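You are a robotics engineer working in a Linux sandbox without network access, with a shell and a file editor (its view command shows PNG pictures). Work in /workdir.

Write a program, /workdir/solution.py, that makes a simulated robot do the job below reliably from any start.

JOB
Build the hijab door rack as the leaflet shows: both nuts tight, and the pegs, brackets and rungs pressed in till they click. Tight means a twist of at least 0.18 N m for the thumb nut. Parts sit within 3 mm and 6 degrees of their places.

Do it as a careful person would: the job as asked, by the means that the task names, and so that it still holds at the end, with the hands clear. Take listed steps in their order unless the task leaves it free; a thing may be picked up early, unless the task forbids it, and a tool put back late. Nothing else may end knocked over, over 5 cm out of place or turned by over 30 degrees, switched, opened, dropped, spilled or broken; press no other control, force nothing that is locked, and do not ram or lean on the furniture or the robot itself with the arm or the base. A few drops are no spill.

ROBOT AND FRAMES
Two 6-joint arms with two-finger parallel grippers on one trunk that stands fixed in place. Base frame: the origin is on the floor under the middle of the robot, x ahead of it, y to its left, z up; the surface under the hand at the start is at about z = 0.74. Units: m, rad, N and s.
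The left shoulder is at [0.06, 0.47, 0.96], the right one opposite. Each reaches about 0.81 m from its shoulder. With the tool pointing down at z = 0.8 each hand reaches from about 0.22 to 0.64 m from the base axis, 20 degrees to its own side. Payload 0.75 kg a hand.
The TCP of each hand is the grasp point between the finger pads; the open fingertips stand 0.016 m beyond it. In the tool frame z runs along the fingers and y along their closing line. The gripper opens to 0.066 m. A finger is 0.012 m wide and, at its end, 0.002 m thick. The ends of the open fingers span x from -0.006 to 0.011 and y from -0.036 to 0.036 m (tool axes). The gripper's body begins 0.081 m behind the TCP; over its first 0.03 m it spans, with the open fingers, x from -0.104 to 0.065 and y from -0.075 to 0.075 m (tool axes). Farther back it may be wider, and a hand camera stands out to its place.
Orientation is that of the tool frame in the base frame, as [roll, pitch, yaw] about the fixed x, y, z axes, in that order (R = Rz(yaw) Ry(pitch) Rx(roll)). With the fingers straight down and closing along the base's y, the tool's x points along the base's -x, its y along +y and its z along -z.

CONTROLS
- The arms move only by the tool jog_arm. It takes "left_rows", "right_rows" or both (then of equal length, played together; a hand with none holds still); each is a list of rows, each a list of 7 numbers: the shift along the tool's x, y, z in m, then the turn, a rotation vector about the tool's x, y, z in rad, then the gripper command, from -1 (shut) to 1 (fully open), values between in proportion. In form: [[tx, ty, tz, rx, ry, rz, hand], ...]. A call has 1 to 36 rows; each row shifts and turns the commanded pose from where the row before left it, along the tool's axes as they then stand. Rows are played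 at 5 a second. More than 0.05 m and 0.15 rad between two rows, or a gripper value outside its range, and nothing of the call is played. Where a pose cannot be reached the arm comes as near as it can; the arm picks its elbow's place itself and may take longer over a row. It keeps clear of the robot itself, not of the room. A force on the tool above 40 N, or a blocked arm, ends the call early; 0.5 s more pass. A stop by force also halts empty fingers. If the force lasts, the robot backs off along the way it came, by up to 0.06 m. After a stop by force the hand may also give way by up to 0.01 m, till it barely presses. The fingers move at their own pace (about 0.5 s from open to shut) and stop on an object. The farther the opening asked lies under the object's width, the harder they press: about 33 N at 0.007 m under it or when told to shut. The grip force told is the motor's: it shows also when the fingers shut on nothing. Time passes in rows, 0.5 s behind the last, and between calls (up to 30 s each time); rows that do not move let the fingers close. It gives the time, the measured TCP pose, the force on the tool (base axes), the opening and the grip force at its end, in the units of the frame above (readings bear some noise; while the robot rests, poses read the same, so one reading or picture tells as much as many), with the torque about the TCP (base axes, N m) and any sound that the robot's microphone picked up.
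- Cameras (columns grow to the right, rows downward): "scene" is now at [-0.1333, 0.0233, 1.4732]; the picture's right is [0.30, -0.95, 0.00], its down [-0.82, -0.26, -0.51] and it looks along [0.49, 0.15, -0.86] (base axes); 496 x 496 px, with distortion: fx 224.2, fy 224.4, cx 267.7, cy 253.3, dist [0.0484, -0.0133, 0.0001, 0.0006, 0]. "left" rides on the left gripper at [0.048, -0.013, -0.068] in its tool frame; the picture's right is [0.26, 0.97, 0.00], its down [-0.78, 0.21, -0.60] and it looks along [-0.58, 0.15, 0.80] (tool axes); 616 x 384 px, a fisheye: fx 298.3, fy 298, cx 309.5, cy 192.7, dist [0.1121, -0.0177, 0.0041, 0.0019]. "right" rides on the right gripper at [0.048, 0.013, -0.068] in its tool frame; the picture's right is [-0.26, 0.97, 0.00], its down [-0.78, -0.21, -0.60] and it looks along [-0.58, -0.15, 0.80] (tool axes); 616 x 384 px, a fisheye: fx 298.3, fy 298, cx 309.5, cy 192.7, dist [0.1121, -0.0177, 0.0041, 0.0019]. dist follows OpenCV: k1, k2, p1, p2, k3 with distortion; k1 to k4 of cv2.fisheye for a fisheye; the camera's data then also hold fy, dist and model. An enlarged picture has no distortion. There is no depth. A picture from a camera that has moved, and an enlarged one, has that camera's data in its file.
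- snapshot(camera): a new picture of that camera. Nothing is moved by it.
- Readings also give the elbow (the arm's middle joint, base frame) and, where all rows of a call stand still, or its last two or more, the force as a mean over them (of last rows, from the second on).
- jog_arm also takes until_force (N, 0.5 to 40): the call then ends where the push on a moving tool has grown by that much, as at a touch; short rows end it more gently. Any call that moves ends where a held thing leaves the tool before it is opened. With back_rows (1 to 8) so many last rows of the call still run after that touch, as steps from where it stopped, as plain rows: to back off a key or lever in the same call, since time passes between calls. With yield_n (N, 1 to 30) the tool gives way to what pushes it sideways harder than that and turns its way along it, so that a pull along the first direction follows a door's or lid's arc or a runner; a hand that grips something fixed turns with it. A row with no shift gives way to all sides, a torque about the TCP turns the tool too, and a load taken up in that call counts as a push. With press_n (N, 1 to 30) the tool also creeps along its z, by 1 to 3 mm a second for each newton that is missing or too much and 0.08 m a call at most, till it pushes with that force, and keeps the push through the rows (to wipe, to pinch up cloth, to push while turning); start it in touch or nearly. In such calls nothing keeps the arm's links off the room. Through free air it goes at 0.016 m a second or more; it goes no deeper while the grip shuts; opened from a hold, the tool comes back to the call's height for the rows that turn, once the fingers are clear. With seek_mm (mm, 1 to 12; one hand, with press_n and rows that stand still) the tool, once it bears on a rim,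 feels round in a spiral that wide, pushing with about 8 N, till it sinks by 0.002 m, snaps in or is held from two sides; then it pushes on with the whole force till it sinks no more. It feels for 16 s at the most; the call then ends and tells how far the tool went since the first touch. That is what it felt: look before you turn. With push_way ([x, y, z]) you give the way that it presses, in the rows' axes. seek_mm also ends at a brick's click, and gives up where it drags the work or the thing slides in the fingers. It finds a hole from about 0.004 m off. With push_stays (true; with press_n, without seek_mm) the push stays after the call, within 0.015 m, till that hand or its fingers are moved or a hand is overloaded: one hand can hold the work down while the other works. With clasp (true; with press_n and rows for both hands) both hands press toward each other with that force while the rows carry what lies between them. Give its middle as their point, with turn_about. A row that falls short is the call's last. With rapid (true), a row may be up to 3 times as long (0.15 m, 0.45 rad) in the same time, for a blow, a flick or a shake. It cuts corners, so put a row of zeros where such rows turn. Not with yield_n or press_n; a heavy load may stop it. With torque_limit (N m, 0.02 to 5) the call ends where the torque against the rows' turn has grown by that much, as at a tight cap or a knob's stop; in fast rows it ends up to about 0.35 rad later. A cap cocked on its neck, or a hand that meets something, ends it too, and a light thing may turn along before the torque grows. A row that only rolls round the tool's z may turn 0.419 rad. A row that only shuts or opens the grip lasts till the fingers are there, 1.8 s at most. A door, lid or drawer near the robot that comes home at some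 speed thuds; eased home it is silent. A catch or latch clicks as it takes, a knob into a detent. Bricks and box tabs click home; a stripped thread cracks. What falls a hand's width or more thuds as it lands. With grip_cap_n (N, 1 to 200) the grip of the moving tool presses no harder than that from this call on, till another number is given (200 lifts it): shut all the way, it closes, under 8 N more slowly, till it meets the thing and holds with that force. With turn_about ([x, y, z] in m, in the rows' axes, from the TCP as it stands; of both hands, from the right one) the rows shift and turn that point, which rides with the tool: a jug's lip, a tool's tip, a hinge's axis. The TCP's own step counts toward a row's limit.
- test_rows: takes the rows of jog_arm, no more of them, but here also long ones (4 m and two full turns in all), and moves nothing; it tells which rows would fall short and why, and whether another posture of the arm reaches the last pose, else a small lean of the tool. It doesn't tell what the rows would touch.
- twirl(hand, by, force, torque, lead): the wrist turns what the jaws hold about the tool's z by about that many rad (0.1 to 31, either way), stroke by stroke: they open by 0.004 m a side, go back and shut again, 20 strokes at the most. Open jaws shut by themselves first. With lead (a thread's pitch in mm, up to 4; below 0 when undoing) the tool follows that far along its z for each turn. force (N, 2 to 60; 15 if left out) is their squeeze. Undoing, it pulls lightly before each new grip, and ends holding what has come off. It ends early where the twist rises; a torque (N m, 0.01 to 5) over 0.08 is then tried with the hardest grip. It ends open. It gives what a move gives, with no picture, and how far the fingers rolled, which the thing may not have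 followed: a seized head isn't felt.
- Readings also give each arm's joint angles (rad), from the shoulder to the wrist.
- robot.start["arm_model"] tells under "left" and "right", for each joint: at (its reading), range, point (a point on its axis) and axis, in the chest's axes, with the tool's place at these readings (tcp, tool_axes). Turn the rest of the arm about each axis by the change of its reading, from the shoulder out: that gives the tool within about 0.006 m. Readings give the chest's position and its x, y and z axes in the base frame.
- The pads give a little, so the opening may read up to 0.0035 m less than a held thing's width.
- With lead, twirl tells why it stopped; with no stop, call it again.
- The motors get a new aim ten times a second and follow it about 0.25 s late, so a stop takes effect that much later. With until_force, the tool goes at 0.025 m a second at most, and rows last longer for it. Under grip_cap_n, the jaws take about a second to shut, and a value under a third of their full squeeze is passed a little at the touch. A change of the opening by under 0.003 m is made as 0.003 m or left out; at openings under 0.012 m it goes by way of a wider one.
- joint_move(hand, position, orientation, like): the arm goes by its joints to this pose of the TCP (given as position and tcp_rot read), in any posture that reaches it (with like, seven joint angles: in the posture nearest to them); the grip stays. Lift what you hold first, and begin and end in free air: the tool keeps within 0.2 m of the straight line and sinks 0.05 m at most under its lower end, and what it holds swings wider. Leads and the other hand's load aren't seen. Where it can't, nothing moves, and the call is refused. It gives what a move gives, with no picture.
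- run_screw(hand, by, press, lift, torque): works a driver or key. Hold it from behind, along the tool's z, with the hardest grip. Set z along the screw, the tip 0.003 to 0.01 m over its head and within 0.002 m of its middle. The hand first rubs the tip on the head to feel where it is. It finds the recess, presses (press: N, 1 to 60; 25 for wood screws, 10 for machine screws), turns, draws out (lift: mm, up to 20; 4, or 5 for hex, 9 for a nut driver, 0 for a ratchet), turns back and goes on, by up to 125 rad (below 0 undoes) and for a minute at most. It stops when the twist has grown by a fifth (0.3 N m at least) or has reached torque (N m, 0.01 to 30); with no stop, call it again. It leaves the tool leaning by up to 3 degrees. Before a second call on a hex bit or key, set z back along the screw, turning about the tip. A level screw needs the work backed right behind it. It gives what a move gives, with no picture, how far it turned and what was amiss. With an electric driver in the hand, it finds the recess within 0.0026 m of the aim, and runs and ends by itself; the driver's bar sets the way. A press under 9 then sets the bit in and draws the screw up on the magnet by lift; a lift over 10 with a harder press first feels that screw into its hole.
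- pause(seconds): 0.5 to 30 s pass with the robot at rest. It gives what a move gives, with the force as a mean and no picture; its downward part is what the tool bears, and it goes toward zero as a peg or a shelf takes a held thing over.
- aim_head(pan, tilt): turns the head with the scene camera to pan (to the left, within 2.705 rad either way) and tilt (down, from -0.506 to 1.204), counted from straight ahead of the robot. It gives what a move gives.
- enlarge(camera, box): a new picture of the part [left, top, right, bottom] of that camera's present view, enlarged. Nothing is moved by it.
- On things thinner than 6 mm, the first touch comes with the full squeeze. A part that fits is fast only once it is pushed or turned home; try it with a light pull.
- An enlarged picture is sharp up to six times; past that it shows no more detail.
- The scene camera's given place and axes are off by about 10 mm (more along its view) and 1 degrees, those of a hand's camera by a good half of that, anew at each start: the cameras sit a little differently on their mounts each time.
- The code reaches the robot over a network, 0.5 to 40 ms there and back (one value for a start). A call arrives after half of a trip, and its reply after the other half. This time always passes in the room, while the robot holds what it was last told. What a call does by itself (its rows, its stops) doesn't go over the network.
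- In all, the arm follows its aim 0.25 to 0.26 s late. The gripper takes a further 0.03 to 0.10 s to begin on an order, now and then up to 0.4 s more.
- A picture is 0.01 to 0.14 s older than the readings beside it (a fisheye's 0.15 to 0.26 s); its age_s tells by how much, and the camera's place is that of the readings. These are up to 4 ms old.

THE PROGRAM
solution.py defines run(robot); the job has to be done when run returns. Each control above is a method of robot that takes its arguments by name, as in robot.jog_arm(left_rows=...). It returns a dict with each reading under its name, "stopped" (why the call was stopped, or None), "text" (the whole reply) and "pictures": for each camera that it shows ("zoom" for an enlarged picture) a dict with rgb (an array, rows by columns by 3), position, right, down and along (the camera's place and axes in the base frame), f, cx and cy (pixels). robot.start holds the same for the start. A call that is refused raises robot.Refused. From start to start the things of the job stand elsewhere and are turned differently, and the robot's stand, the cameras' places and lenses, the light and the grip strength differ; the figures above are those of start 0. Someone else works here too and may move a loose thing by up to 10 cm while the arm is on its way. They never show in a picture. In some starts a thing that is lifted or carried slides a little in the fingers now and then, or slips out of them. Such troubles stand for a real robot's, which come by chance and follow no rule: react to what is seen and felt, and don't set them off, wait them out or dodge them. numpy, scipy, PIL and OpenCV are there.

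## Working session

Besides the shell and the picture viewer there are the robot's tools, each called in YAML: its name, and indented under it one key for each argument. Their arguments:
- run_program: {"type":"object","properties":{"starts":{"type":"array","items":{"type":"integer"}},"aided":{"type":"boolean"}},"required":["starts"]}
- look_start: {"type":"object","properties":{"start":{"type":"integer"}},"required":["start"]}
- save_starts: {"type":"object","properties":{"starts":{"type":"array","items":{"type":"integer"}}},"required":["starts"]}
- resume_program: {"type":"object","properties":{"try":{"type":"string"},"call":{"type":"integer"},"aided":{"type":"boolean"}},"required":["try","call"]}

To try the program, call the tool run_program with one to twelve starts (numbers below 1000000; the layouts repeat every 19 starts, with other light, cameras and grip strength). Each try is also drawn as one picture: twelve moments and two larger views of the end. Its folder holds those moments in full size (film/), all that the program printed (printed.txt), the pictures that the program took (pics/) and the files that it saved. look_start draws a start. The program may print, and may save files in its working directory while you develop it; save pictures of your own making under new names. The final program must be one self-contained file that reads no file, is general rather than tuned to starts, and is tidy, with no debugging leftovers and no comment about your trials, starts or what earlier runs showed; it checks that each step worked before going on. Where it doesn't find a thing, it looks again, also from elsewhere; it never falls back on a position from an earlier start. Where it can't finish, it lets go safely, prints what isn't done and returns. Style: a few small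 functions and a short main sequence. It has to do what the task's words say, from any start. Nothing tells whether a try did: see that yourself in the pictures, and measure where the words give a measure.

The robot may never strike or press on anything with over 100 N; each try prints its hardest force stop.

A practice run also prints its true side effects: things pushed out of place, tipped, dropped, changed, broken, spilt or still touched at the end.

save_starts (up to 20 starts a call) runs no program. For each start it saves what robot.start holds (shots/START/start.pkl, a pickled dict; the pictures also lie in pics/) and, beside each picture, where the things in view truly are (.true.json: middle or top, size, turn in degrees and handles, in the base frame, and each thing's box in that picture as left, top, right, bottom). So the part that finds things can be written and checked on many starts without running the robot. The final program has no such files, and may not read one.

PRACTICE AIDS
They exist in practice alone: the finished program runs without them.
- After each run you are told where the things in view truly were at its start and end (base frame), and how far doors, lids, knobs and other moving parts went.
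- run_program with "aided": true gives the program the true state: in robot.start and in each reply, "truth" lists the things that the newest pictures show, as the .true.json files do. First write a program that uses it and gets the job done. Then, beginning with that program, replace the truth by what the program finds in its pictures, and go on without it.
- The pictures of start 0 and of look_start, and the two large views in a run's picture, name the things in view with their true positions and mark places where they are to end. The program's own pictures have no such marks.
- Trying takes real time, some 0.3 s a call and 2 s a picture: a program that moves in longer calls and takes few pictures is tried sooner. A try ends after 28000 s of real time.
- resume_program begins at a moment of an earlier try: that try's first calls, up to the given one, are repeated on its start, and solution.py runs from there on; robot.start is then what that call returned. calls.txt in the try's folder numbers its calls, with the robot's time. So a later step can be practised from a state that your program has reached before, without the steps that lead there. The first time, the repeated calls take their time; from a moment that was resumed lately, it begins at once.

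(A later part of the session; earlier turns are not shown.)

```bash
cd /workdir && ls && ls src dev runs && wc -l src/*.py && cat src/a_core.py
```

```text
build.py
dev
pics
runs
shots
solution.py
src
start0
dev:
base0.py
c1.py
c2.py
c3.py
c4.py
core.py
e1.py
e10.py
e11.py
e12.py
e13.py
e14.py
e2.py
e3.py
e4.py
e5.py
e6.py
e7.py
e8.py
e9.py
ecommon.py
f1.py
g1.pkl
g1.py
g2.py
g3.pkl
g3.py
g4.pkl
g4.py
g5.pkl
g5.py
g6.pkl
g6.py
g7.py
geo.py
harness.py
k1.py
k2.py
k3.py
lib.py
logw.py
mkstate.py
mont.py
plot.py
state.py
t1.py
util.py

runs:
002_start1
003_start0
004_start0
005_start0
006_start0
007_start0
008_start0
008_start10
009_start10
010_start10
011_start0
012_start0
013_start0
014_start0
015_start0
016_start0
017_start0
017_start10
017_start3
018_start0
019_start0
020_start1
020_start13
021_start1
022_start1
023_start18
023_start6
024_start1
025_start0
025_start1
026_start0
027_start0
028_start0
029_start0
030_start0
031_start0
031_start6
032_start0
032_start6
033_start0
033_start6

src:
a_core.py
b_parts.py
c_arm.py
d_find.py
e_plan.py
  313 src/a_core.py
  130 src/b_parts.py
  269 src/c_arm.py
  118 src/d_find.py
   32 src/e_plan.py
  862 total
from functools import lru_cache

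import cv2
import numpy as np
from scipy.optimize import least_squares
from scipy.spatial import ConvexHull, cKDTree
from scipy.spatial.transform import Rotation

MM, DEG = 0.001, np.pi / 180


# ---------------------------------------------------------------- poses

def pose(position=(0, 0, 0), turn=(0, 0, 0)):
    """A 4 x 4 pose from a position and a rotation vector or matrix."""
    T = np.eye(4)
    T[:3, :3] = turn if np.ndim(turn) == 2 else cv2.Rodrigues(np.array(turn, float))[0]
    T[:3, 3] = position
    return T


def shift(x=0.0, y=0.0, z=0.0):
    return pose((x, y, z))


def spin(angle):
    return pose(turn=(0, 0, angle))


def pitch(angle):
    return pose(turn=(0, angle, 0))


def roll(angle):
    return pose(turn=(angle, 0, 0))


def up(T, height):
    return shift(z=height) @ T


def inv(T):
    return pose(-T[:3, :3].T @ T[:3, 3], T[:3, :3].T)


def apply(T, points):
    return np.asarray(points) @ T[:3, :3].T + T[:3, 3]


def rotvec(R):
    return Rotation.from_matrix(R).as_rotvec()


def twist(T):
    return np.r_[T[:3, 3], rotvec(T[:3, :3])]


def nudge(T, step):
    return T @ pose(step[:3], step[3:])


def heading(T):
    return np.arctan2(T[1, 0], T[0, 0])


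def unit(v):
    return v / (np.linalg.norm(v, axis=-1, keepdims=True) + 1e-12)


def wrap(angle, period=2 * np.pi):
    return (angle + period / 2) % period - period / 2


# ---------------------------------------------------------------- shapes

class Shape:
    """Edges (two ends and the normals of the two faces) and the convex solids that hide things."""

    def __init__(self, edges, solids):
        self.edges, self.solids = edges, solids

    def __add__(self, other):
        return Shape(np.concatenate([self.edges, other.edges]), self.solids + other.solids)

    def at(self, T):
        edges = self.edges @ T[:3, :3].T
        edges[:, :2] += T[:3, 3]
        return Shape(edges, [solid.at(T) for solid in self.solids])

    def dots(self, spacing=5 * MM):
        """Points spread along all edges."""
        lines = [np.linspace(a, b, int(np.linalg.norm(b - a) / spacing) + 2) for a, b in self.edges[:, :2]]
        return np.unique(np.concatenate(lines).round(3), axis=0)

    def outline(self, eye):
        """Which edges show from the eye: silhouettes, and creases that face it."""
        a, b, n1, n2 = self.edges.transpose(1, 0, 2)
        sight = eye - (a + b) / 2
        front1, front2 = (sight * n1).sum(1) > 0, (sight * n2).sum(1) > 0
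        return (front1 != front2) | (front1 & ((n1 * n2).sum(1) < 0.85))


class Solid:
    def __init__(self, corners, planes=None):
        self.corners = np.asarray(corners, float)
        if planes is None:
            planes = ConvexHull(self.corners).equations
            planes = planes[np.unique(planes.round(5), axis=0, return_index=True)[1]]
        self.planes = planes
        self.middle = self.corners.mean(0)
        self.radius = np.linalg.norm(self.corners - self.middle, axis=1).max()

    def at(self, T):
        return Solid(apply(T, self.corners), self.planes @ inv(T))

    def depth(self, points):
        """How far the points lie outside (roughly; below zero inside)."""
        return (points @ self.planes[:, :3].T + self.planes[:, 3]).max(1)

    def hides(self, eye, points, margin):
        rays = points - eye
        along = np.clip(rays @ (self.middle - eye) / (rays * rays).sum(1), 0, 1)
        near = np.linalg.norm(eye + along[:, None] * rays - self.middle, axis=1) < self.radius + 2 * abs(margin)
        if near.any():
            slope = rays[near] @ self.planes[:, :3].T + 1e-12
            t = (margin - self.planes[:, :3] @ eye - self.planes[:, 3]) / slope
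            near[near] = np.where(slope < 0, t, 0).max(1).clip(0) < np.where(slope > 0, t, 1).min(1).clip(None, 1)
        return near


def loft(rings, hole=False):
    """The body through stacked rings of points (counter-clockwise), or such a hole."""
    a = np.array(rings, float)
    b = np.roll(a, -1, 1)
    sides = unit(np.cross(b[1:] - a[:-1], a[1:] - b[:-1])) * (-1 if hole else 1)
    cap = np.broadcast_to(unit(np.cross(a[0], b[0]).sum(0)), (1, *a[0].shape))
    faces = np.concatenate([-cap, sides, cap])
    around = np.stack([a, b, faces[:-1], faces[1:]], 2)
    upright = np.stack([a[:-1], a[1:], np.roll(sides, 1, 1), sides], 2)
    if hole:
        return Shape(around[-1], [])
    edges = np.concatenate([around, upright]).reshape(-1, 4, 3)
    return Shape(edges, [Solid(np.concatenate(a[k:k + 2])) for k in range(len(a) - 1)])


def ring(outline, z):
    return np.c_[outline, np.full(len(outline), z)] * MM


def arc(x, y, radius, start=0, end=360, n=24):
    angles = np.linspace(start, end, n, endpoint=end - start < 360) * DEG
    return np.c_[x + radius * np.cos(angles), y + radius * np.sin(angles)]


def lathe(profile, x=0, y=0, n=24, hole=False):
    return loft([ring(arc(x, y, r, n=n), z) for r, z in profile], hole)


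def block(x, y, levels):
    """A body of stacked rectangles, each given as half length, half width and height (mm)."""
    return loft([ring([(x - a, y - b), (x + a, y - b), (x + a, y + b), (x - a, y + b)], z) for a, b, z in levels])


def union(shapes):
    """Shapes put together, without the edges along which their faces run on flush."""
    return sum(shapes[1:], shapes[0])


# ---------------------------------------------------------------- pictures

class View:
    """A picture with its lens and the camera's pose."""

    def __init__(self, picture, camera=None):
        self.rgb = np.asarray(picture['rgb'])
        self.image = cv2.GaussianBlur(self.rgb.astype(np.float32), (0, 0), 0.6)
        self.focal = np.array([picture['f'], picture.get('fy', picture['f'])])
        self.middle = np.array([picture['cx'], picture['cy']])
        self.dist = np.array(picture.get('dist', np.zeros(4)))
        self.fisheye = picture.get('model') == 'fisheye'
        axes = Rotation.from_matrix(np.array([picture[k] for k in ('right', 'down', 'along')]).T)
        self.told = pose(picture['position'], axes.as_matrix())
        self.camera = self.told if camera is None else camera
        self.blinds, self.fields = [], {}

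    def pixels(self, points):
        p = (points - self.camera[:3, 3]) @ self.camera[:3, :3]
        r = np.hypot(p[..., 0], p[..., 1]) + 1e-12
        t = np.arctan2(r, p[..., 2]) if self.fisheye else r / np.maximum(p[..., 2], 1e-6)
        k = self.dist if self.fisheye else (*self.dist[:2], 0, 0)
        t2 = np.minimum(t * t, 3)
        bent = t * (1 + t2 * (k[0] + t2 * (k[1] + t2 * (k[2] + t2 * k[3]))))
        return self.middle + self.focal * p[..., :2] * (bent / r)[..., None]

    def inside(self, uv, border=4):
        return ((uv > border) & (uv < np.array(self.rgb.shape[1::-1]) - 1 - border)).all(-1)

    def samples(self, shape, T, spacing=3.0):
        """Points and directions (in the shape's axes) along those of its edges that show."""
        eye = apply(inv(T), self.camera[:3, 3])
        index = np.flatnonzero(shape.outline(eye))
        a, b = shape.edges[index, 0], shape.edges[index, 1]
        nearest = a + (b - a) * np.clip(((eye - a) * (b - a)).sum(1) / ((b - a) ** 2).sum(1), 0.25, 0.75)[:, None]
        sight = nearest - eye
        length = np.linalg.norm(np.cross(b - a, sight), axis=1) / (sight ** 2).sum(1) * self.focal[0]
        ends = np.cumsum(np.minimum(length, 600))
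        marks = np.arange(spacing / 2, ends[-1], spacing)
        i = np.searchsorted(ends, marks)
        part = ((ends[i] - marks) / np.minimum(length[i], 600))[:, None]
        points = b[i] + (a[i] - b[i]) * part
        keep = self.inside(self.pixels(apply(T, points)))
        for solid in shape.solids:
            keep[keep] = ~solid.hides(eye, points[keep], -0.1 * MM)
        for solid, margin in self.blinds:
            keep[keep] = ~solid.hides(self.camera[:3, 3], apply(T, points[keep]), margin)
        self.last = index[i][keep], part[keep]  # DEV
        return points[keep], unit(b - a)[i][keep]

    def normals(self, points, directions):
        uv = self.pixels(points)
        along = unit(self.pixels(points + directions * 1e-5) - uv)
        return uv, along[:, ::-1] * [1, -1]

    def steps(self, uv, normals, reach):
        """Offsets and strengths of the steps in colour across each edge point."""
        offsets = np.arange(-reach - 1, reach + 1.01, 0.5)
        line = (uv[:, None] + offsets[:, None] * normals[:, None]).astype(np.float32)
        side = (normals[:, None, ::-1] * [1, -1]).astype(np.float32)
        profile = sum(cv2.remap(self.image, line + k * side, None, cv2.INTER_LINEAR,
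                                borderMode=cv2.BORDER_REPLICATE) for k in (-1, 0, 1)) / 3
        slope = np.linalg.norm(profile[:, 2:] - profile[:, :-2], axis=2)
        left, mid, right = slope[:, :-2], slope[:, 1:-1], slope[:, 2:]
        peak = (mid >= left) & (mid > right)
        fine = 0.25 * (left - right) / np.minimum(left - 2 * mid + right, -1e-9)
        faint = 0.05 * (profile[:, 2:-2].mean(2) + 25)
        return offsets[2:-2] + np.where(peak, fine, 0), np.where(peak, mid ** 2 / (mid ** 2 + faint ** 2), 0)

    def field(self, slack):
        """For 12 directions, how strong an edge across that direction is within slack pixels."""
        if slack not in self.fields:
            gx, gy = (cv2.Sobel(np.log(self.image + 25), -1, *d, scale=1 / 8) for d in ((1, 0), (0, 1)))
            xx, xy, yy = (cv2.GaussianBlur((a * b).sum(2), (0, 0), 1.0) for a, b in ((gx, gx), (gx, gy), (gy, gy)))
            power = np.hypot(xx - yy, 2 * xy)
            way, strength = np.arctan2(2 * xy, xx - yy), power / (power + 0.04 ** 2)
            disc = cv2.getStructuringElement(cv2.MORPH_ELLIPSE, (2 * slack - 1,) * 2)
            maps = [strength * np.exp(4 * (np.cos(way - k * np.pi / 6) - 1)).astype(np.float32) for k in range(12)]
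            self.fields[slack] = np.array([cv2.GaussianBlur(cv2.dilate(m, disc), (0, 0), slack / 2) for m in maps])
        return self.fields[slack]

    def lookup(self, maps, poses, points, layer=0, beyond=0.0):
        """The mean of a map over the points, for each of these poses of them."""
        uv = self.pixels(points @ poses[:, :3, :3].transpose(0, 2, 1) + poses[:, None, :3, 3])
        seen = self.inside(uv, 1)
        u, v = (np.round(uv) * seen[..., None]).astype(int).transpose(2, 0, 1)
        return np.where(seen, maps[layer, v, u], beyond).mean(1)

    def rate(self, shape, poses, slack, count=120):
        """How well the shape's edges lie on the picture's at each of these poses, all near the first."""
        points, directions = self.samples(shape, poses[0], 2.0)
        if len(points) < 8:
            return np.zeros(len(poses))
        pick = np.linspace(0, len(points) - 1, min(count, len(points))).astype(int)
        _, normals = self.normals(apply(poses[0], points[pick]), directions[pick] @ poses[0, :3, :3].T)
        way = np.round(np.arctan2(normals[:, 1], normals[:, 0]) * 12 / np.pi).astype(int) % 12
        return self.lookup(self.field(slack), poses, points[pick], way, 0.2)


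def scatter(spread, count):
    """Small moves, spread at random as widely as given; the first is no move."""
    steps = np.random.default_rng(0).normal(size=(count, 6)) * spread
    steps[0] = 0
    moves = np.tile(np.eye(4), (count, 1, 1))
    moves[:, :3, :3], moves[:, :3, 3] = Rotation.from_rotvec(steps[:, 3:]).as_matrix(), steps[:, :3]
    return moves


def fit(views, shape, T, spread, reaches=(6, 3, 1.5, 0.8), spacing=3.0):
    """Slide the shape's edges onto those of the pictures, from T and within about spread of it.

    Gives the pose, the share of the edges that found a match, and their number.
    """
    start, prior = T, np.diag(1 / np.square(spread))
    for reach in reaches:
        rows = []
        for view in views:
            points, directions = view.samples(shape, T, spacing)
            if len(points):
                uv, normals = view.normals(apply(T, points), directions @ T[:3, :3].T)
                moved = [view.pixels(apply(nudge(T, e), points)) - uv for e in np.eye(6) * 1e-6]
                jacobian = np.stack([(m * normals).sum(1) for m in moved], 1) / 1e-6
                rows.append((jacobian, *view.steps(uv, normals, np.ceil(2 * reach + 1))))
        if not rows:
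            return start, 0.0, 0
        J, offsets, strengths = (np.concatenate(part) for part in zip(*rows))
        step, drift = np.zeros(6), twist(inv(start) @ T)
        for _ in range(6):
            miss = offsets - (J @ step)[:, None]
            pull = strengths * np.exp(-0.5 * (miss / reach) ** 2)
            weight = pull.sum(1) / (pull.sum(1) + 0.25) / (2 * reach) ** 2
            residual = (pull * miss).sum(1) / (pull.sum(1) + 1e-9)
            step += np.linalg.solve(J.T * weight @ J + prior, J.T @ (weight * residual) - prior @ (drift + step))
        T = nudge(T, step)
    match = (strengths * np.exp(-0.5 * (offsets - (J @ step)[:, None]) ** 2)).max(1)
    fit.last = (J, residual, weight)  # DEV
    return T, float(match.mean()), len(match)


def locate(view, shape, T, spread, count=3000, slack=5, tries=6):
    """Fit the shape from the most promising of many guesses round T; the best fit wins."""
    guesses = T @ scatter(spread, count)
    guesses = guesses[np.argsort(-view.rate(shape, guesses, slack))[:tries]]
    fits = [fit([view], shape, guess, spread, (slack, slack / 2, 1.5, 0.8)) for guess in guesses]
    return max(fits, key=lambda found: found[1])
```

```bash
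cd /workdir && cat src/b_parts.py src/c_arm.py
```

```text
# ---------------------------------------------------------------- the kit and the gripper (sizes in mm)

TABLE = 0.74
BAR = 14
STUDS = [(-150, 118), (150, 118)]
HOLES = [(x, 105) for x in range(-100, 101, 50)]
ROWS = (35, -30, -95)
TABS = [(x, y) for x in (150, -150) for y in ROWS]
SLACK = 14 * MM


def frame_shape():
    def bar(x, y, a, b, top, seam):
        body = block(x, y, [(a, b, 0.5), (a, b, top)])
        return Shape(body.edges[~seam(body.edges[:, :2].mean(1) / MM)], body.solids)
    return union([block(0, 110, [(164, 25, 0.5), (164, 25, BAR)]),
                  bar(0, -127.4, 137, 7.5, 13.8, lambda middle: abs(middle[:, 0]) > 100)]
                 + [bar(x, -25, 13, 110, 13.6, lambda middle: middle[:, 1] > 60) for x in (-150, 150)]
                 + [lathe([(5, 0), (5, BAR)], x, y, hole=True) for x, y in HOLES]
                 + [lathe([(3, BAR), (3, 28.5), (2.1, 30)], x, y) for x, y in STUDS]
                 + [lathe([(2.5, BAR), (2.5, 17.4), (1.6, 19)], x, y - 17) for x, y in STUDS]
                 + [block(x, y, [(3.8, 6.8, BAR), (3.8, 6.8, 20), (2.3, 5.3, 22)]) for x, y in TABS])


def plate_shape():
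    outline = np.r_[arc(9, -30, 3, -90, 0, 5), arc(3, 24, 9, 0, 90, 7),
                    arc(-3, 24, 9, 90, 180, 7), arc(-9, -30, 3, 180, 270, 5)]
    holes = [lathe([(r, 0), (r, 4)], 0, y, hole=True) for y, r in ((-26, 2.9), (-9, 3.5), (20, 7.2))]
    return union([loft([ring(outline, 0), ring(outline, 4)])] + holes)


def bracket_shape():
    outline = np.r_[[(-13, 0), (13, 0), (13, 42), (9, 42), (6.2, 37.8)], arc(0, 32.3, 6.2, 0, -180, 9),
                    [(-6.2, 37.8), (-9, 42), (-13, 42)]]
    body = loft([ring(outline, -8), ring(outline, 8)]).at(pose(turn=[[0, 0, 1], [1, 0, 0], [0, 1, 0]]))
    blocks = [block(0, y, [(8, b, 0), (8, b, z)]) for y, b, z in ((0, 13, 26.1), (-9.6, 3.4, 37.8), (9.6, 3.4, 37.8))]
    return Shape(body.edges, union(blocks).solids)


def rung_shape():
    end = [(6, 158), (9, 163.5), (9, 168.4), (6, 172)]
    return lathe([(r, -z) for r, z in end[::-1]] + end).at(pitch(np.pi / 2))


@lru_cache(64)
def finger_shape(gap):
    """Both fingers, in the tool's axes."""
    edges, solids = [], []
    for side in (-1, 1):
        def point(x, z, out=0.0):
            return np.array([x - 0.6 - 0.0035 * z, side * (gap / 2 / MM + out + (16 - z) * 0.1024 + x * 0.016), z]) * MM
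        lines = [((9, 15.8), (-0.9, 15.8)), ((9, 15.8), (18.56, -35)), ((-0.9, 15.8), (-20.77, -40)),
                 ((2.65, -1.93), (9.89, -40)), ((2.65, -1.93), (-10.98, -40)), ((9, 15.8, 1.52), (17.6, -29.92, 17.91))]
        edges += [[point(*a), point(*b), (1, 0, 0), (-1, 0, 0)] for a, b in lines]
        tip = [point(x, 15.7, out) for x in (9, -0.87) for out in (0, 1.4)]
        knee = [point(x, -32, out) for x in (18.1, -17.9) for out in (0, 19)]
        root = [point(x, z, out) for x, z in ((29, -42), (31, -80), (-26, -55), (-26, -80)) for out in (0, 30)]
        solids += [Solid(tip + knee), Solid(knee + root)]
    return Shape(np.array(edges, float), solids)


def nut_shape():
    return union([lathe([(8, 0), (8, 3)]), lathe([(14.25, 3), (14.25, 12)], n=12), lathe([(3.15, 0), (3.15, 12)], hole=True)])


def peg_shape():
    return lathe([(9, 0), (9, 2.5), (5.4, 8.3), (5.4, 32), (10.5, 36.8), (10.5, 45.8), (7, 50)]) + lathe([(4, -11), (4.7, -10), (4.7, 0)])


DOWN = pose(turn=np.diag([-1.0, 1.0, -1.0]))
BODY = union([block(0, 0, [(38, 75, -200), (38, 75, -81)]), block(-19.5, 0, [(84.5, 28, -200), (84.5, 28, -81)]),
              block(52, 0, [(14, 27, -85), (14, 27, -60)])])


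def holds(points, yaws, leans, depth, across=3.4):
    """Tool poses that take a part at these points of it, so deep between the fingers (mm, degrees)."""
    return [shift(*np.multiply(point, MM)) @ spin(yaw * DEG) @ pitch(-lean * DEG) @ DOWN @ shift(-across * MM, 0, -depth * MM)
            for point in points for yaw in yaws for lean in leans]


def turned(poses, step):
    return np.array([spin(angle * DEG) @ T for T in poses for angle in range(0, 360, step)])


def lying(turn, height):
    return shift(z=TABLE + height * MM) @ turn


class Kind:
    """A kind of part.

    tint: its colour against the table's.  rests: how it lies as laid out, and how it may after a fall.
    turns: what leaves it alike.  grips, thumbs: tool poses that hold it, and that press it in.
    lead: the point that enters first.  touch, loose: its height over its seat at the first touch, and once let go.
    """

    def __init__(self, name, shape, tint, rests, turns, grips, lead, touch, loose, thumbs=()):
        self.name, self.shape, self.tint, self.rests, self.turns = name, shape, tint, rests, np.array(turns)
        self.lead, self.touch, self.loose = np.multiply(lead, MM), touch * MM, loose * MM
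        self.dots, self.hull = shape.dots(), Solid(np.concatenate([solid.corners for solid in shape.solids]))
        self.grips = [(grip, self.width(grip)) for grip in grips]
        self.thumbs = [(thumb, -SLACK) for thumb in thumbs]

    def width(self, grip):
        inside = apply(inv(grip), self.dots)
        return np.ptp(inside[np.abs(inside[:, 0]) < 20 * MM, 1])


FRAME = frame_shape()
UPRIGHT, ROUND, LEANS = np.eye(4), turned([np.eye(4)], 30), (0, 10, 20, 30, 40, 45, 50, -40, -45, -50)
PLATE = Kind('plate', plate_shape(), (-0.17, -0.25), [lying(UPRIGHT, 13), lying(UPRIGHT, 0)],
             [UPRIGHT, shift(z=4 * MM) @ pitch(np.pi)], holds([(0, -7, 2)], (90, -90), (0, 10, 20, 30), 13.5),
             lead=(0, -9, 0), touch=16, loose=0)
NUT = Kind('nut', nut_shape(), (0.1, 0.83), [lying(UPRIGHT, 0), lying(roll(np.pi / 2) @ spin(15 * DEG), 13.8), lying(roll(np.pi), 12)],
           ROUND, holds([(0, 0, 5)], (15,), (0,), 16, 0), lead=(0, 0, 0), touch=12, loose=5.6)
PEG = Kind('peg', peg_shape(), (0.03, 0.1), [lying(UPRIGHT, 14), lying(roll(87.7 * DEG), 9)],
           ROUND, holds([(0, 0, 41)], (0,), LEANS + (90,), 11),
           lead=(0, 0, -11), touch=11, loose=7, thumbs=holds([(0, 0, 50)], (0,), (0, 10, 20), 15.8))
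BRACKET = Kind('bracket', bracket_shape(), (-0.12, -0.17), [lying(UPRIGHT, 0), lying(pitch(np.pi / 2), 8), lying(roll(np.pi / 2), 13)],
               [UPRIGHT, spin(np.pi)],
               holds([(0, 0, 28)], (0,), range(-50, 56, 5), 11) + holds([(0, 0, 20)], (90,), range(-50, 56, 5), 11),
               lead=(0, 0, 0), touch=8, loose=2, thumbs=holds([(0, 0, 28)], (0,), range(0, 31, 5), 15.8))
RUNG = Kind('rung', rung_shape(), (0.31, 0.13), [lying(UPRIGHT, 19), lying(UPRIGHT, 9)],
            [UPRIGHT, spin(np.pi)], holds([(x, 0, 0) for x in (0, -30, -60)], (0,), range(0, 31, 5), 12),
            lead=(0, 0, 0), touch=12, loose=0, thumbs=holds([(x, 0, 6) for x in (0, -60)], (90, -90), (0, 10), 15.8))
PLACES = {PLATE: [(x, y + 9, BAR) for x, y in STUDS], NUT: [(x, y, BAR + 4) for x, y in STUDS],
          PEG: [(x, y, BAR) for x, y in HOLES[::-1]], BRACKET: [(x, y, BAR) for x, y in TABS],
          RUNG: [(0, y, BAR + 32.3) for y in ROWS]}


# ---------------------------------------------------------------- an arm

OPEN = 0.066
TIP = np.array([3.4, 0, 15.8]) * MM
JOINTS = [0, 1, 3, 4, 5, 6]
SAG = np.array([[0, 0.25, -0.57, 0, 0, 0], [0, 2.7, 0, 1.8, 1.8, 0]]) * DEG
STIFFNESS = np.array([100, 280, 280, 25, 110, 10])
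PLAY = np.array([[0.24, 0.2, 0.5, 0.17, 0.19, 0.38], [0, -1.05, 0, 0, 0, 0]]) * DEG


def difference(A, B):
    """The shift and the turn from pose A to pose B, in the base's axes."""
    return np.r_[B[:3, 3] - A[:3, 3], cv2.Rodrigues(B[:3, :3] @ A[:3, :3].T)[0].ravel()]


class Trouble(Exception):
    """A step went wrong, and may be tried again."""


class Arm:
    """One arm. Poses are true ones: the readings' errors are learnt from pictures and taken out."""

    def __init__(self, robot, hand):
        self.robot, self.hand = robot, hand
        model, chest = robot.start['arm_model'][hand], np.array(robot.start['chest position'])
        self.rest, self.limits = np.array(model['at'])[JOINTS], np.array(model['range'])[JOINTS].T
        self.points, self.axes = np.array(model['point'])[JOINTS] + chest, unit(np.array(model['axis'])[JOINTS])
        self.screws = np.zeros((6, 4, 4))
        self.screws[:, :3, :3] = np.cross(np.eye(3), self.axes[:, None])
        self.screws[:, :3, 3] = np.cross(self.points, self.axes)
        self.tip = pose(model['tcp'] + chest, Rotation.from_matrix(np.array(model['tool_axes']).T).as_matrix())
        self.errors, self.base, self.offsets, self.sights = np.zeros(12), np.eye(4), np.zeros(6), []
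        self.opening, self.way = OPEN, np.zeros(6)
        self.read(robot.start)
        self.mount = inv(self.tool) @ View(robot.start['pictures'][hand]).told

    def chain(self, q):
        """The tool's pose as it reads at these joint angles, and its Jacobian."""
        T, points, axes = np.eye(4), [], []
        for screw, point, axis, angle in zip(self.screws, self.points, self.axes, q - self.rest):
            points.append(T[:3, :3] @ point + T[:3, 3])
            axes.append(T[:3, :3] @ axis)
            T = T + T @ screw @ (np.sin(angle) * np.eye(4) + (1 - np.cos(angle)) * screw)
        T = T @ self.tip
        return T, np.r_[np.cross(axes, T[:3, 3] - points).T, np.transpose(axes)]

    def unchain(self, goal, q):
        """Joint angles near q at which the tool reads as goal, or None."""
        for _ in range(40):
            T, J = self.chain(q)
            miss = difference(T, goal)
            if np.abs(miss).max() < 1e-6:
                return q
            step = np.linalg.solve(J.T @ J + 1e-5 * np.eye(6), J.T @ miss)
            q = q + step * min(1, 0.5 / np.abs(step).max())
            q[2] = max(q[2], 0.1)

    def solve(self, T, near=None):
        """The joint readings that bring the tool to the true pose T, or None."""
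        q = self.unchain(inv(self.base) @ T, self.rest if near is None else near + self.offsets)
        if q is not None:
            q = wrap(q - self.offsets)
            if ((q > self.limits[0] + 0.08) & (q < self.limits[1] - 0.08)).all():
                return q

    def strain(self, poses):
        """How awkward each of these tool poses is: far out, close in, leaning or turned away."""
        wrists = poses[:, :3, 3] - 0.2 * poses[:, :3, 2] - apply(self.base, self.points[1])
        out, far = np.linalg.norm(wrists[:, :2], axis=1), np.linalg.norm(wrists, axis=1)
        lean = np.arccos(np.clip(-poses[:, 2, 2], -1, 1))
        turned = wrap(np.arctan2(-poses[:, 1, 0], -poses[:, 0, 0]) - np.arctan2(wrists[:, 1], wrists[:, 0]))
        return (np.where(far > 0.596, np.inf, (np.maximum(far - 0.555, 0) / 0.02) ** 2) + (np.maximum(0.28 - out, 0) / 0.06) ** 2
                + (lean / 0.4) ** 2 + (poses[:, 2, 1] / 0.25) ** 2 + (turned / 1.5) ** 2)

    def reaches(self, T):
        postures = [self.solve(up(T, height)) for height in (0, 0.07)]
        return all(q is not None and q[4] > 0.3 for q in postures)

    def read(self, reply):
        self.reply = {key.replace(self.hand + '_', ''): value for key, value in reply.items()}
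        told = pose(self.reply['position'], Rotation.from_euler('xyz', self.reply['tcp_rot']).as_matrix())
        rough = np.array(self.reply['joint angles'])[JOINTS]
        fine = self.unchain(told, rough)
        self.q = fine if fine is not None and np.abs(fine - rough).max() < 0.02 else rough
        self.gap = self.reply['finger_gap']

    def place(self, q):
        return self.base @ self.chain(q + self.offsets)[0]

    @property
    def tool(self):
        return self.place(self.q)

    @property
    def goal(self):
        return self.place(self.plan)

    def call(self, control, **options):
        self.read(getattr(self.robot, control)(**options))

    def jog(self, steps, **options):
        rows = [[*map(float, step), 2 * self.opening / OPEN - 1] for step in steps]
        self.call('jog_arm', **{self.hand + '_rows': rows}, **options)

    def aim(self, q):
        """The joint angles to ask for, so that the joints come to rest at q for all their sag and friction."""
        self.way = np.clip(0.8 * self.way + (q + self.bias - self.asked) / (0.3 * DEG), -1, 1)
        self.plan, self.asked, lever = q, q + self.bias, self.chain(q)[1][2]
        return self.asked + SAG[0] + SAG[1] * lever + (PLAY[0] + PLAY[1] * lever) * self.way

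    def posture(self, T, near=None):
        q = self.solve(T, near)
        if q is None:
            raise Trouble(f'the {self.hand} arm cannot reach there')
        return q

    def travel(self, T):
        """Go through free air to T, by the joints."""
        self.asked, self.bias = self.q, np.zeros(6)
        self.lead = self.aim(self.posture(T))
        goal = self.chain(self.lead)[0]
        self.call('joint_move', hand=self.hand, position=goal[:3, 3].tolist(),
                  orientation=Rotation.from_matrix(goal[:3, :3]).as_euler('xyz').tolist(),
                  like=np.insert(self.lead, 2, 0).tolist())
        self.go_on()

    def go_on(self):
        if self.reply['stopped']:
            raise Trouble(self.reply['stopped'])

    def follow(self, leads, **options):
        poses = [self.chain(self.lead)[0]]
        for q in leads:
            count = int(np.linalg.norm(difference(poses[-1], self.chain(q)[0]) / np.repeat([0.045, 0.135], 3))) + 1
            poses += [self.chain(between)[0] for between in np.linspace(self.lead, q, count + 1)[1:]]
            self.lead = q
        steps = [twist(inv(a) @ b) for a, b in zip(poses, poses[1:])]
        for k in range(0, len(steps), 36):
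            self.jog(steps[k:k + 36], **options)
            self.go_on()

    def line(self, *goals, pace=0.025):
        """Go straight from goal to goal, turning as the joints allow."""
        leads = []
        for T in goals:
            first, last, start = self.plan, self.posture(T), self.goal[:3, 3]
            length = np.linalg.norm(T[:3, 3] - start)
            if length > 0.05:
                self.bias = np.zeros(6)
            count = int(max(length / pace, np.linalg.norm(last - first) / 0.09)) + 1
            for part in np.arange(1, count + 1) / count:
                q = first + (last - first) * part
                waypoint = pose(start + (T[:3, 3] - start) * part, self.place(q)[:3, :3])
                leads.append(self.aim(self.posture(waypoint, q)))
        self.follow(leads)

    def rise(self, height):
        """Go straight up from wherever a touch has left the tool, and take up the reckoning again."""
        count = int(height / 0.015) + 1
        self.jog([[*self.tool[2, :3] * height / count, 0, 0, 0]] * count)
        self.travel(self.tool)

    def bear(self, forces, point):
        """Push with about these forces in turn at this point of the tool, as far down as it now is."""
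        T, J = self.chain(self.q + self.offsets)
        lever = T[:3, :3] @ point
        rest = self.aim(self.posture(up(self.goal, -self.miss(point)[2]), self.plan))
        self.follow([rest + J.T @ np.r_[force, np.cross(lever, force)] / STIFFNESS for force in forces])

    def press(self, travel):
        """Bear down on what the shut fingertips touch, harder and harder, till it snaps in."""
        floor = apply(self.tool, TIP)[2] - travel
        for force in range(8, 45, 5):
            self.bear([(0, 0, -force)] * 2, TIP)
            note('press', force, self.reply['contact_force'], self.miss(TIP) / MM, apply(self.tool, TIP)[2] / MM)  # DEV
            snapped = 'heard' in self.reply['text']
            astray = np.linalg.norm(self.miss(TIP)[:2]) > 4 * MM or apply(self.tool, TIP)[2] < floor
            if snapped or astray or np.linalg.norm(self.reply['contact_force']) > 34:
                break
        self.bear([(0, 0, 0)], TIP)
        return snapped

    def miss(self, point):
        return apply(self.goal, point) - apply(self.tool, point)

    def steer(self, point, drop=0.0):
        """Take out most of how far this point of the tool is off sideways, while going down by drop."""
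        T, J = self.chain(self.q + self.offsets)
        ease = np.array([0.1, drop > 0, drop > 0, 2, 2, 0])
        sway = (J[:3] + np.cross(J[3:].T, T[:3, :3] @ point).T) * ease
        fix = self.miss(point) * [0.7, 0.7, 0]
        fix *= min(1, 2 * MM / np.linalg.norm(fix))
        self.bias = self.bias + ease * (sway.T @ np.linalg.solve(sway @ sway.T + 0.004 * np.eye(3), fix))
        self.line(up(self.goal, -drop))

    def hover(self, T, point, tolerance):
        """Come down in small steps till just over T, with this point of the tool true sideways; gives the gap left.

        The joints stick and jump when they turn round, so a poor approach is begun again from above.
        """
        for tries in range(4):
            self.bias = np.zeros(6)
            self.line(up(T, 0.026), up(T, 0.014))
            for _ in range(9):
                gap, aside = apply(self.tool, point)[2] - apply(T, point)[2], np.linalg.norm(self.miss(point)[:2])
                if gap < 4 * MM:
                    break
                self.steer(point, 3 * MM)
            note('hover', gap / MM, self.miss(point) / MM)  # DEV
            if aside < tolerance * (1 + tries / 5):
                break
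        return gap

    def centre(self, T, point):
        """Go to T near by and stay there, with this point of the tool true sideways."""
        self.line(T)
        self.relax()
        for _ in range(5):
            if np.linalg.norm(self.miss(point)[:2]) > MM:
                self.steer(point)

    def relax(self):
        """Take off the extra that the last move needed against friction, lest the joints creep on."""
        self.way = np.zeros(6)
        self.follow([self.aim(self.plan)])

    def wind(self, angle, **options):
        """Roll the hand about its own axis; above zero tightens."""
        count = int(abs(angle) / 0.41) + 1
        self.plan, self.asked, self.lead = (q - np.eye(6)[5] * angle for q in (self.plan, self.asked, self.lead))
        self.jog([np.eye(6)[5] * angle / count] * count + [np.zeros(6)] * 2, **options)
        self.go_on()

    def grip(self, opening):
        self.opening = opening
        self.jog([np.zeros(6)] * 2)
        self.go_on()

    def look(self):
        self.call('pause', seconds=0.5)
        view = View(self.robot.snapshot(camera=self.hand)['pictures'][self.hand], self.tool @ self.mount)
        view.blinds = [(solid.at(self.tool), MM) for solid in finger_shape(self.gap).solids]
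        return view

    def find_mount(self, picture):
        """Where the camera truly sits on the hand, from the fingers' edges in its picture."""
        T, match, _ = locate(View(picture, self.mount), finger_shape(self.gap), np.eye(4),
                             [0.004] * 3 + [0.012] * 3, slack=8)
        self.mount = inv(T) @ self.mount
        return match

    def mounted(self, errors):
        return pose(self.points[0] + errors[:3], errors[3:6]) @ pose(-self.points[0])

    def learn(self, camera):
        """Refit the joints' offsets, knowing where the camera now truly is."""
        self.sights.append((self.q, camera @ inv(self.mount)))
        scatter_ = np.repeat([MM, 0.3 * DEG], 3)
        spread = np.r_[0.015, 0.015, 0.003, [0.008] * 3, [0.06] * 6]

        def misses(x):
            base = self.mounted(x)
            return np.r_[np.ravel([difference(base @ self.chain(q + x[6:])[0], T) / scatter_
                                   for q, T in self.sights]), x / spread]
        x = least_squares(misses, self.errors, loss='soft_l1').x
        self.errors, self.base, self.offsets = x, self.mounted(x), x[6:]
        note('learn', x[:3] / MM, x[3:] / DEG, 'res', misses(x)[:-12].reshape(-1, 6).std(0))  # DEV
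```

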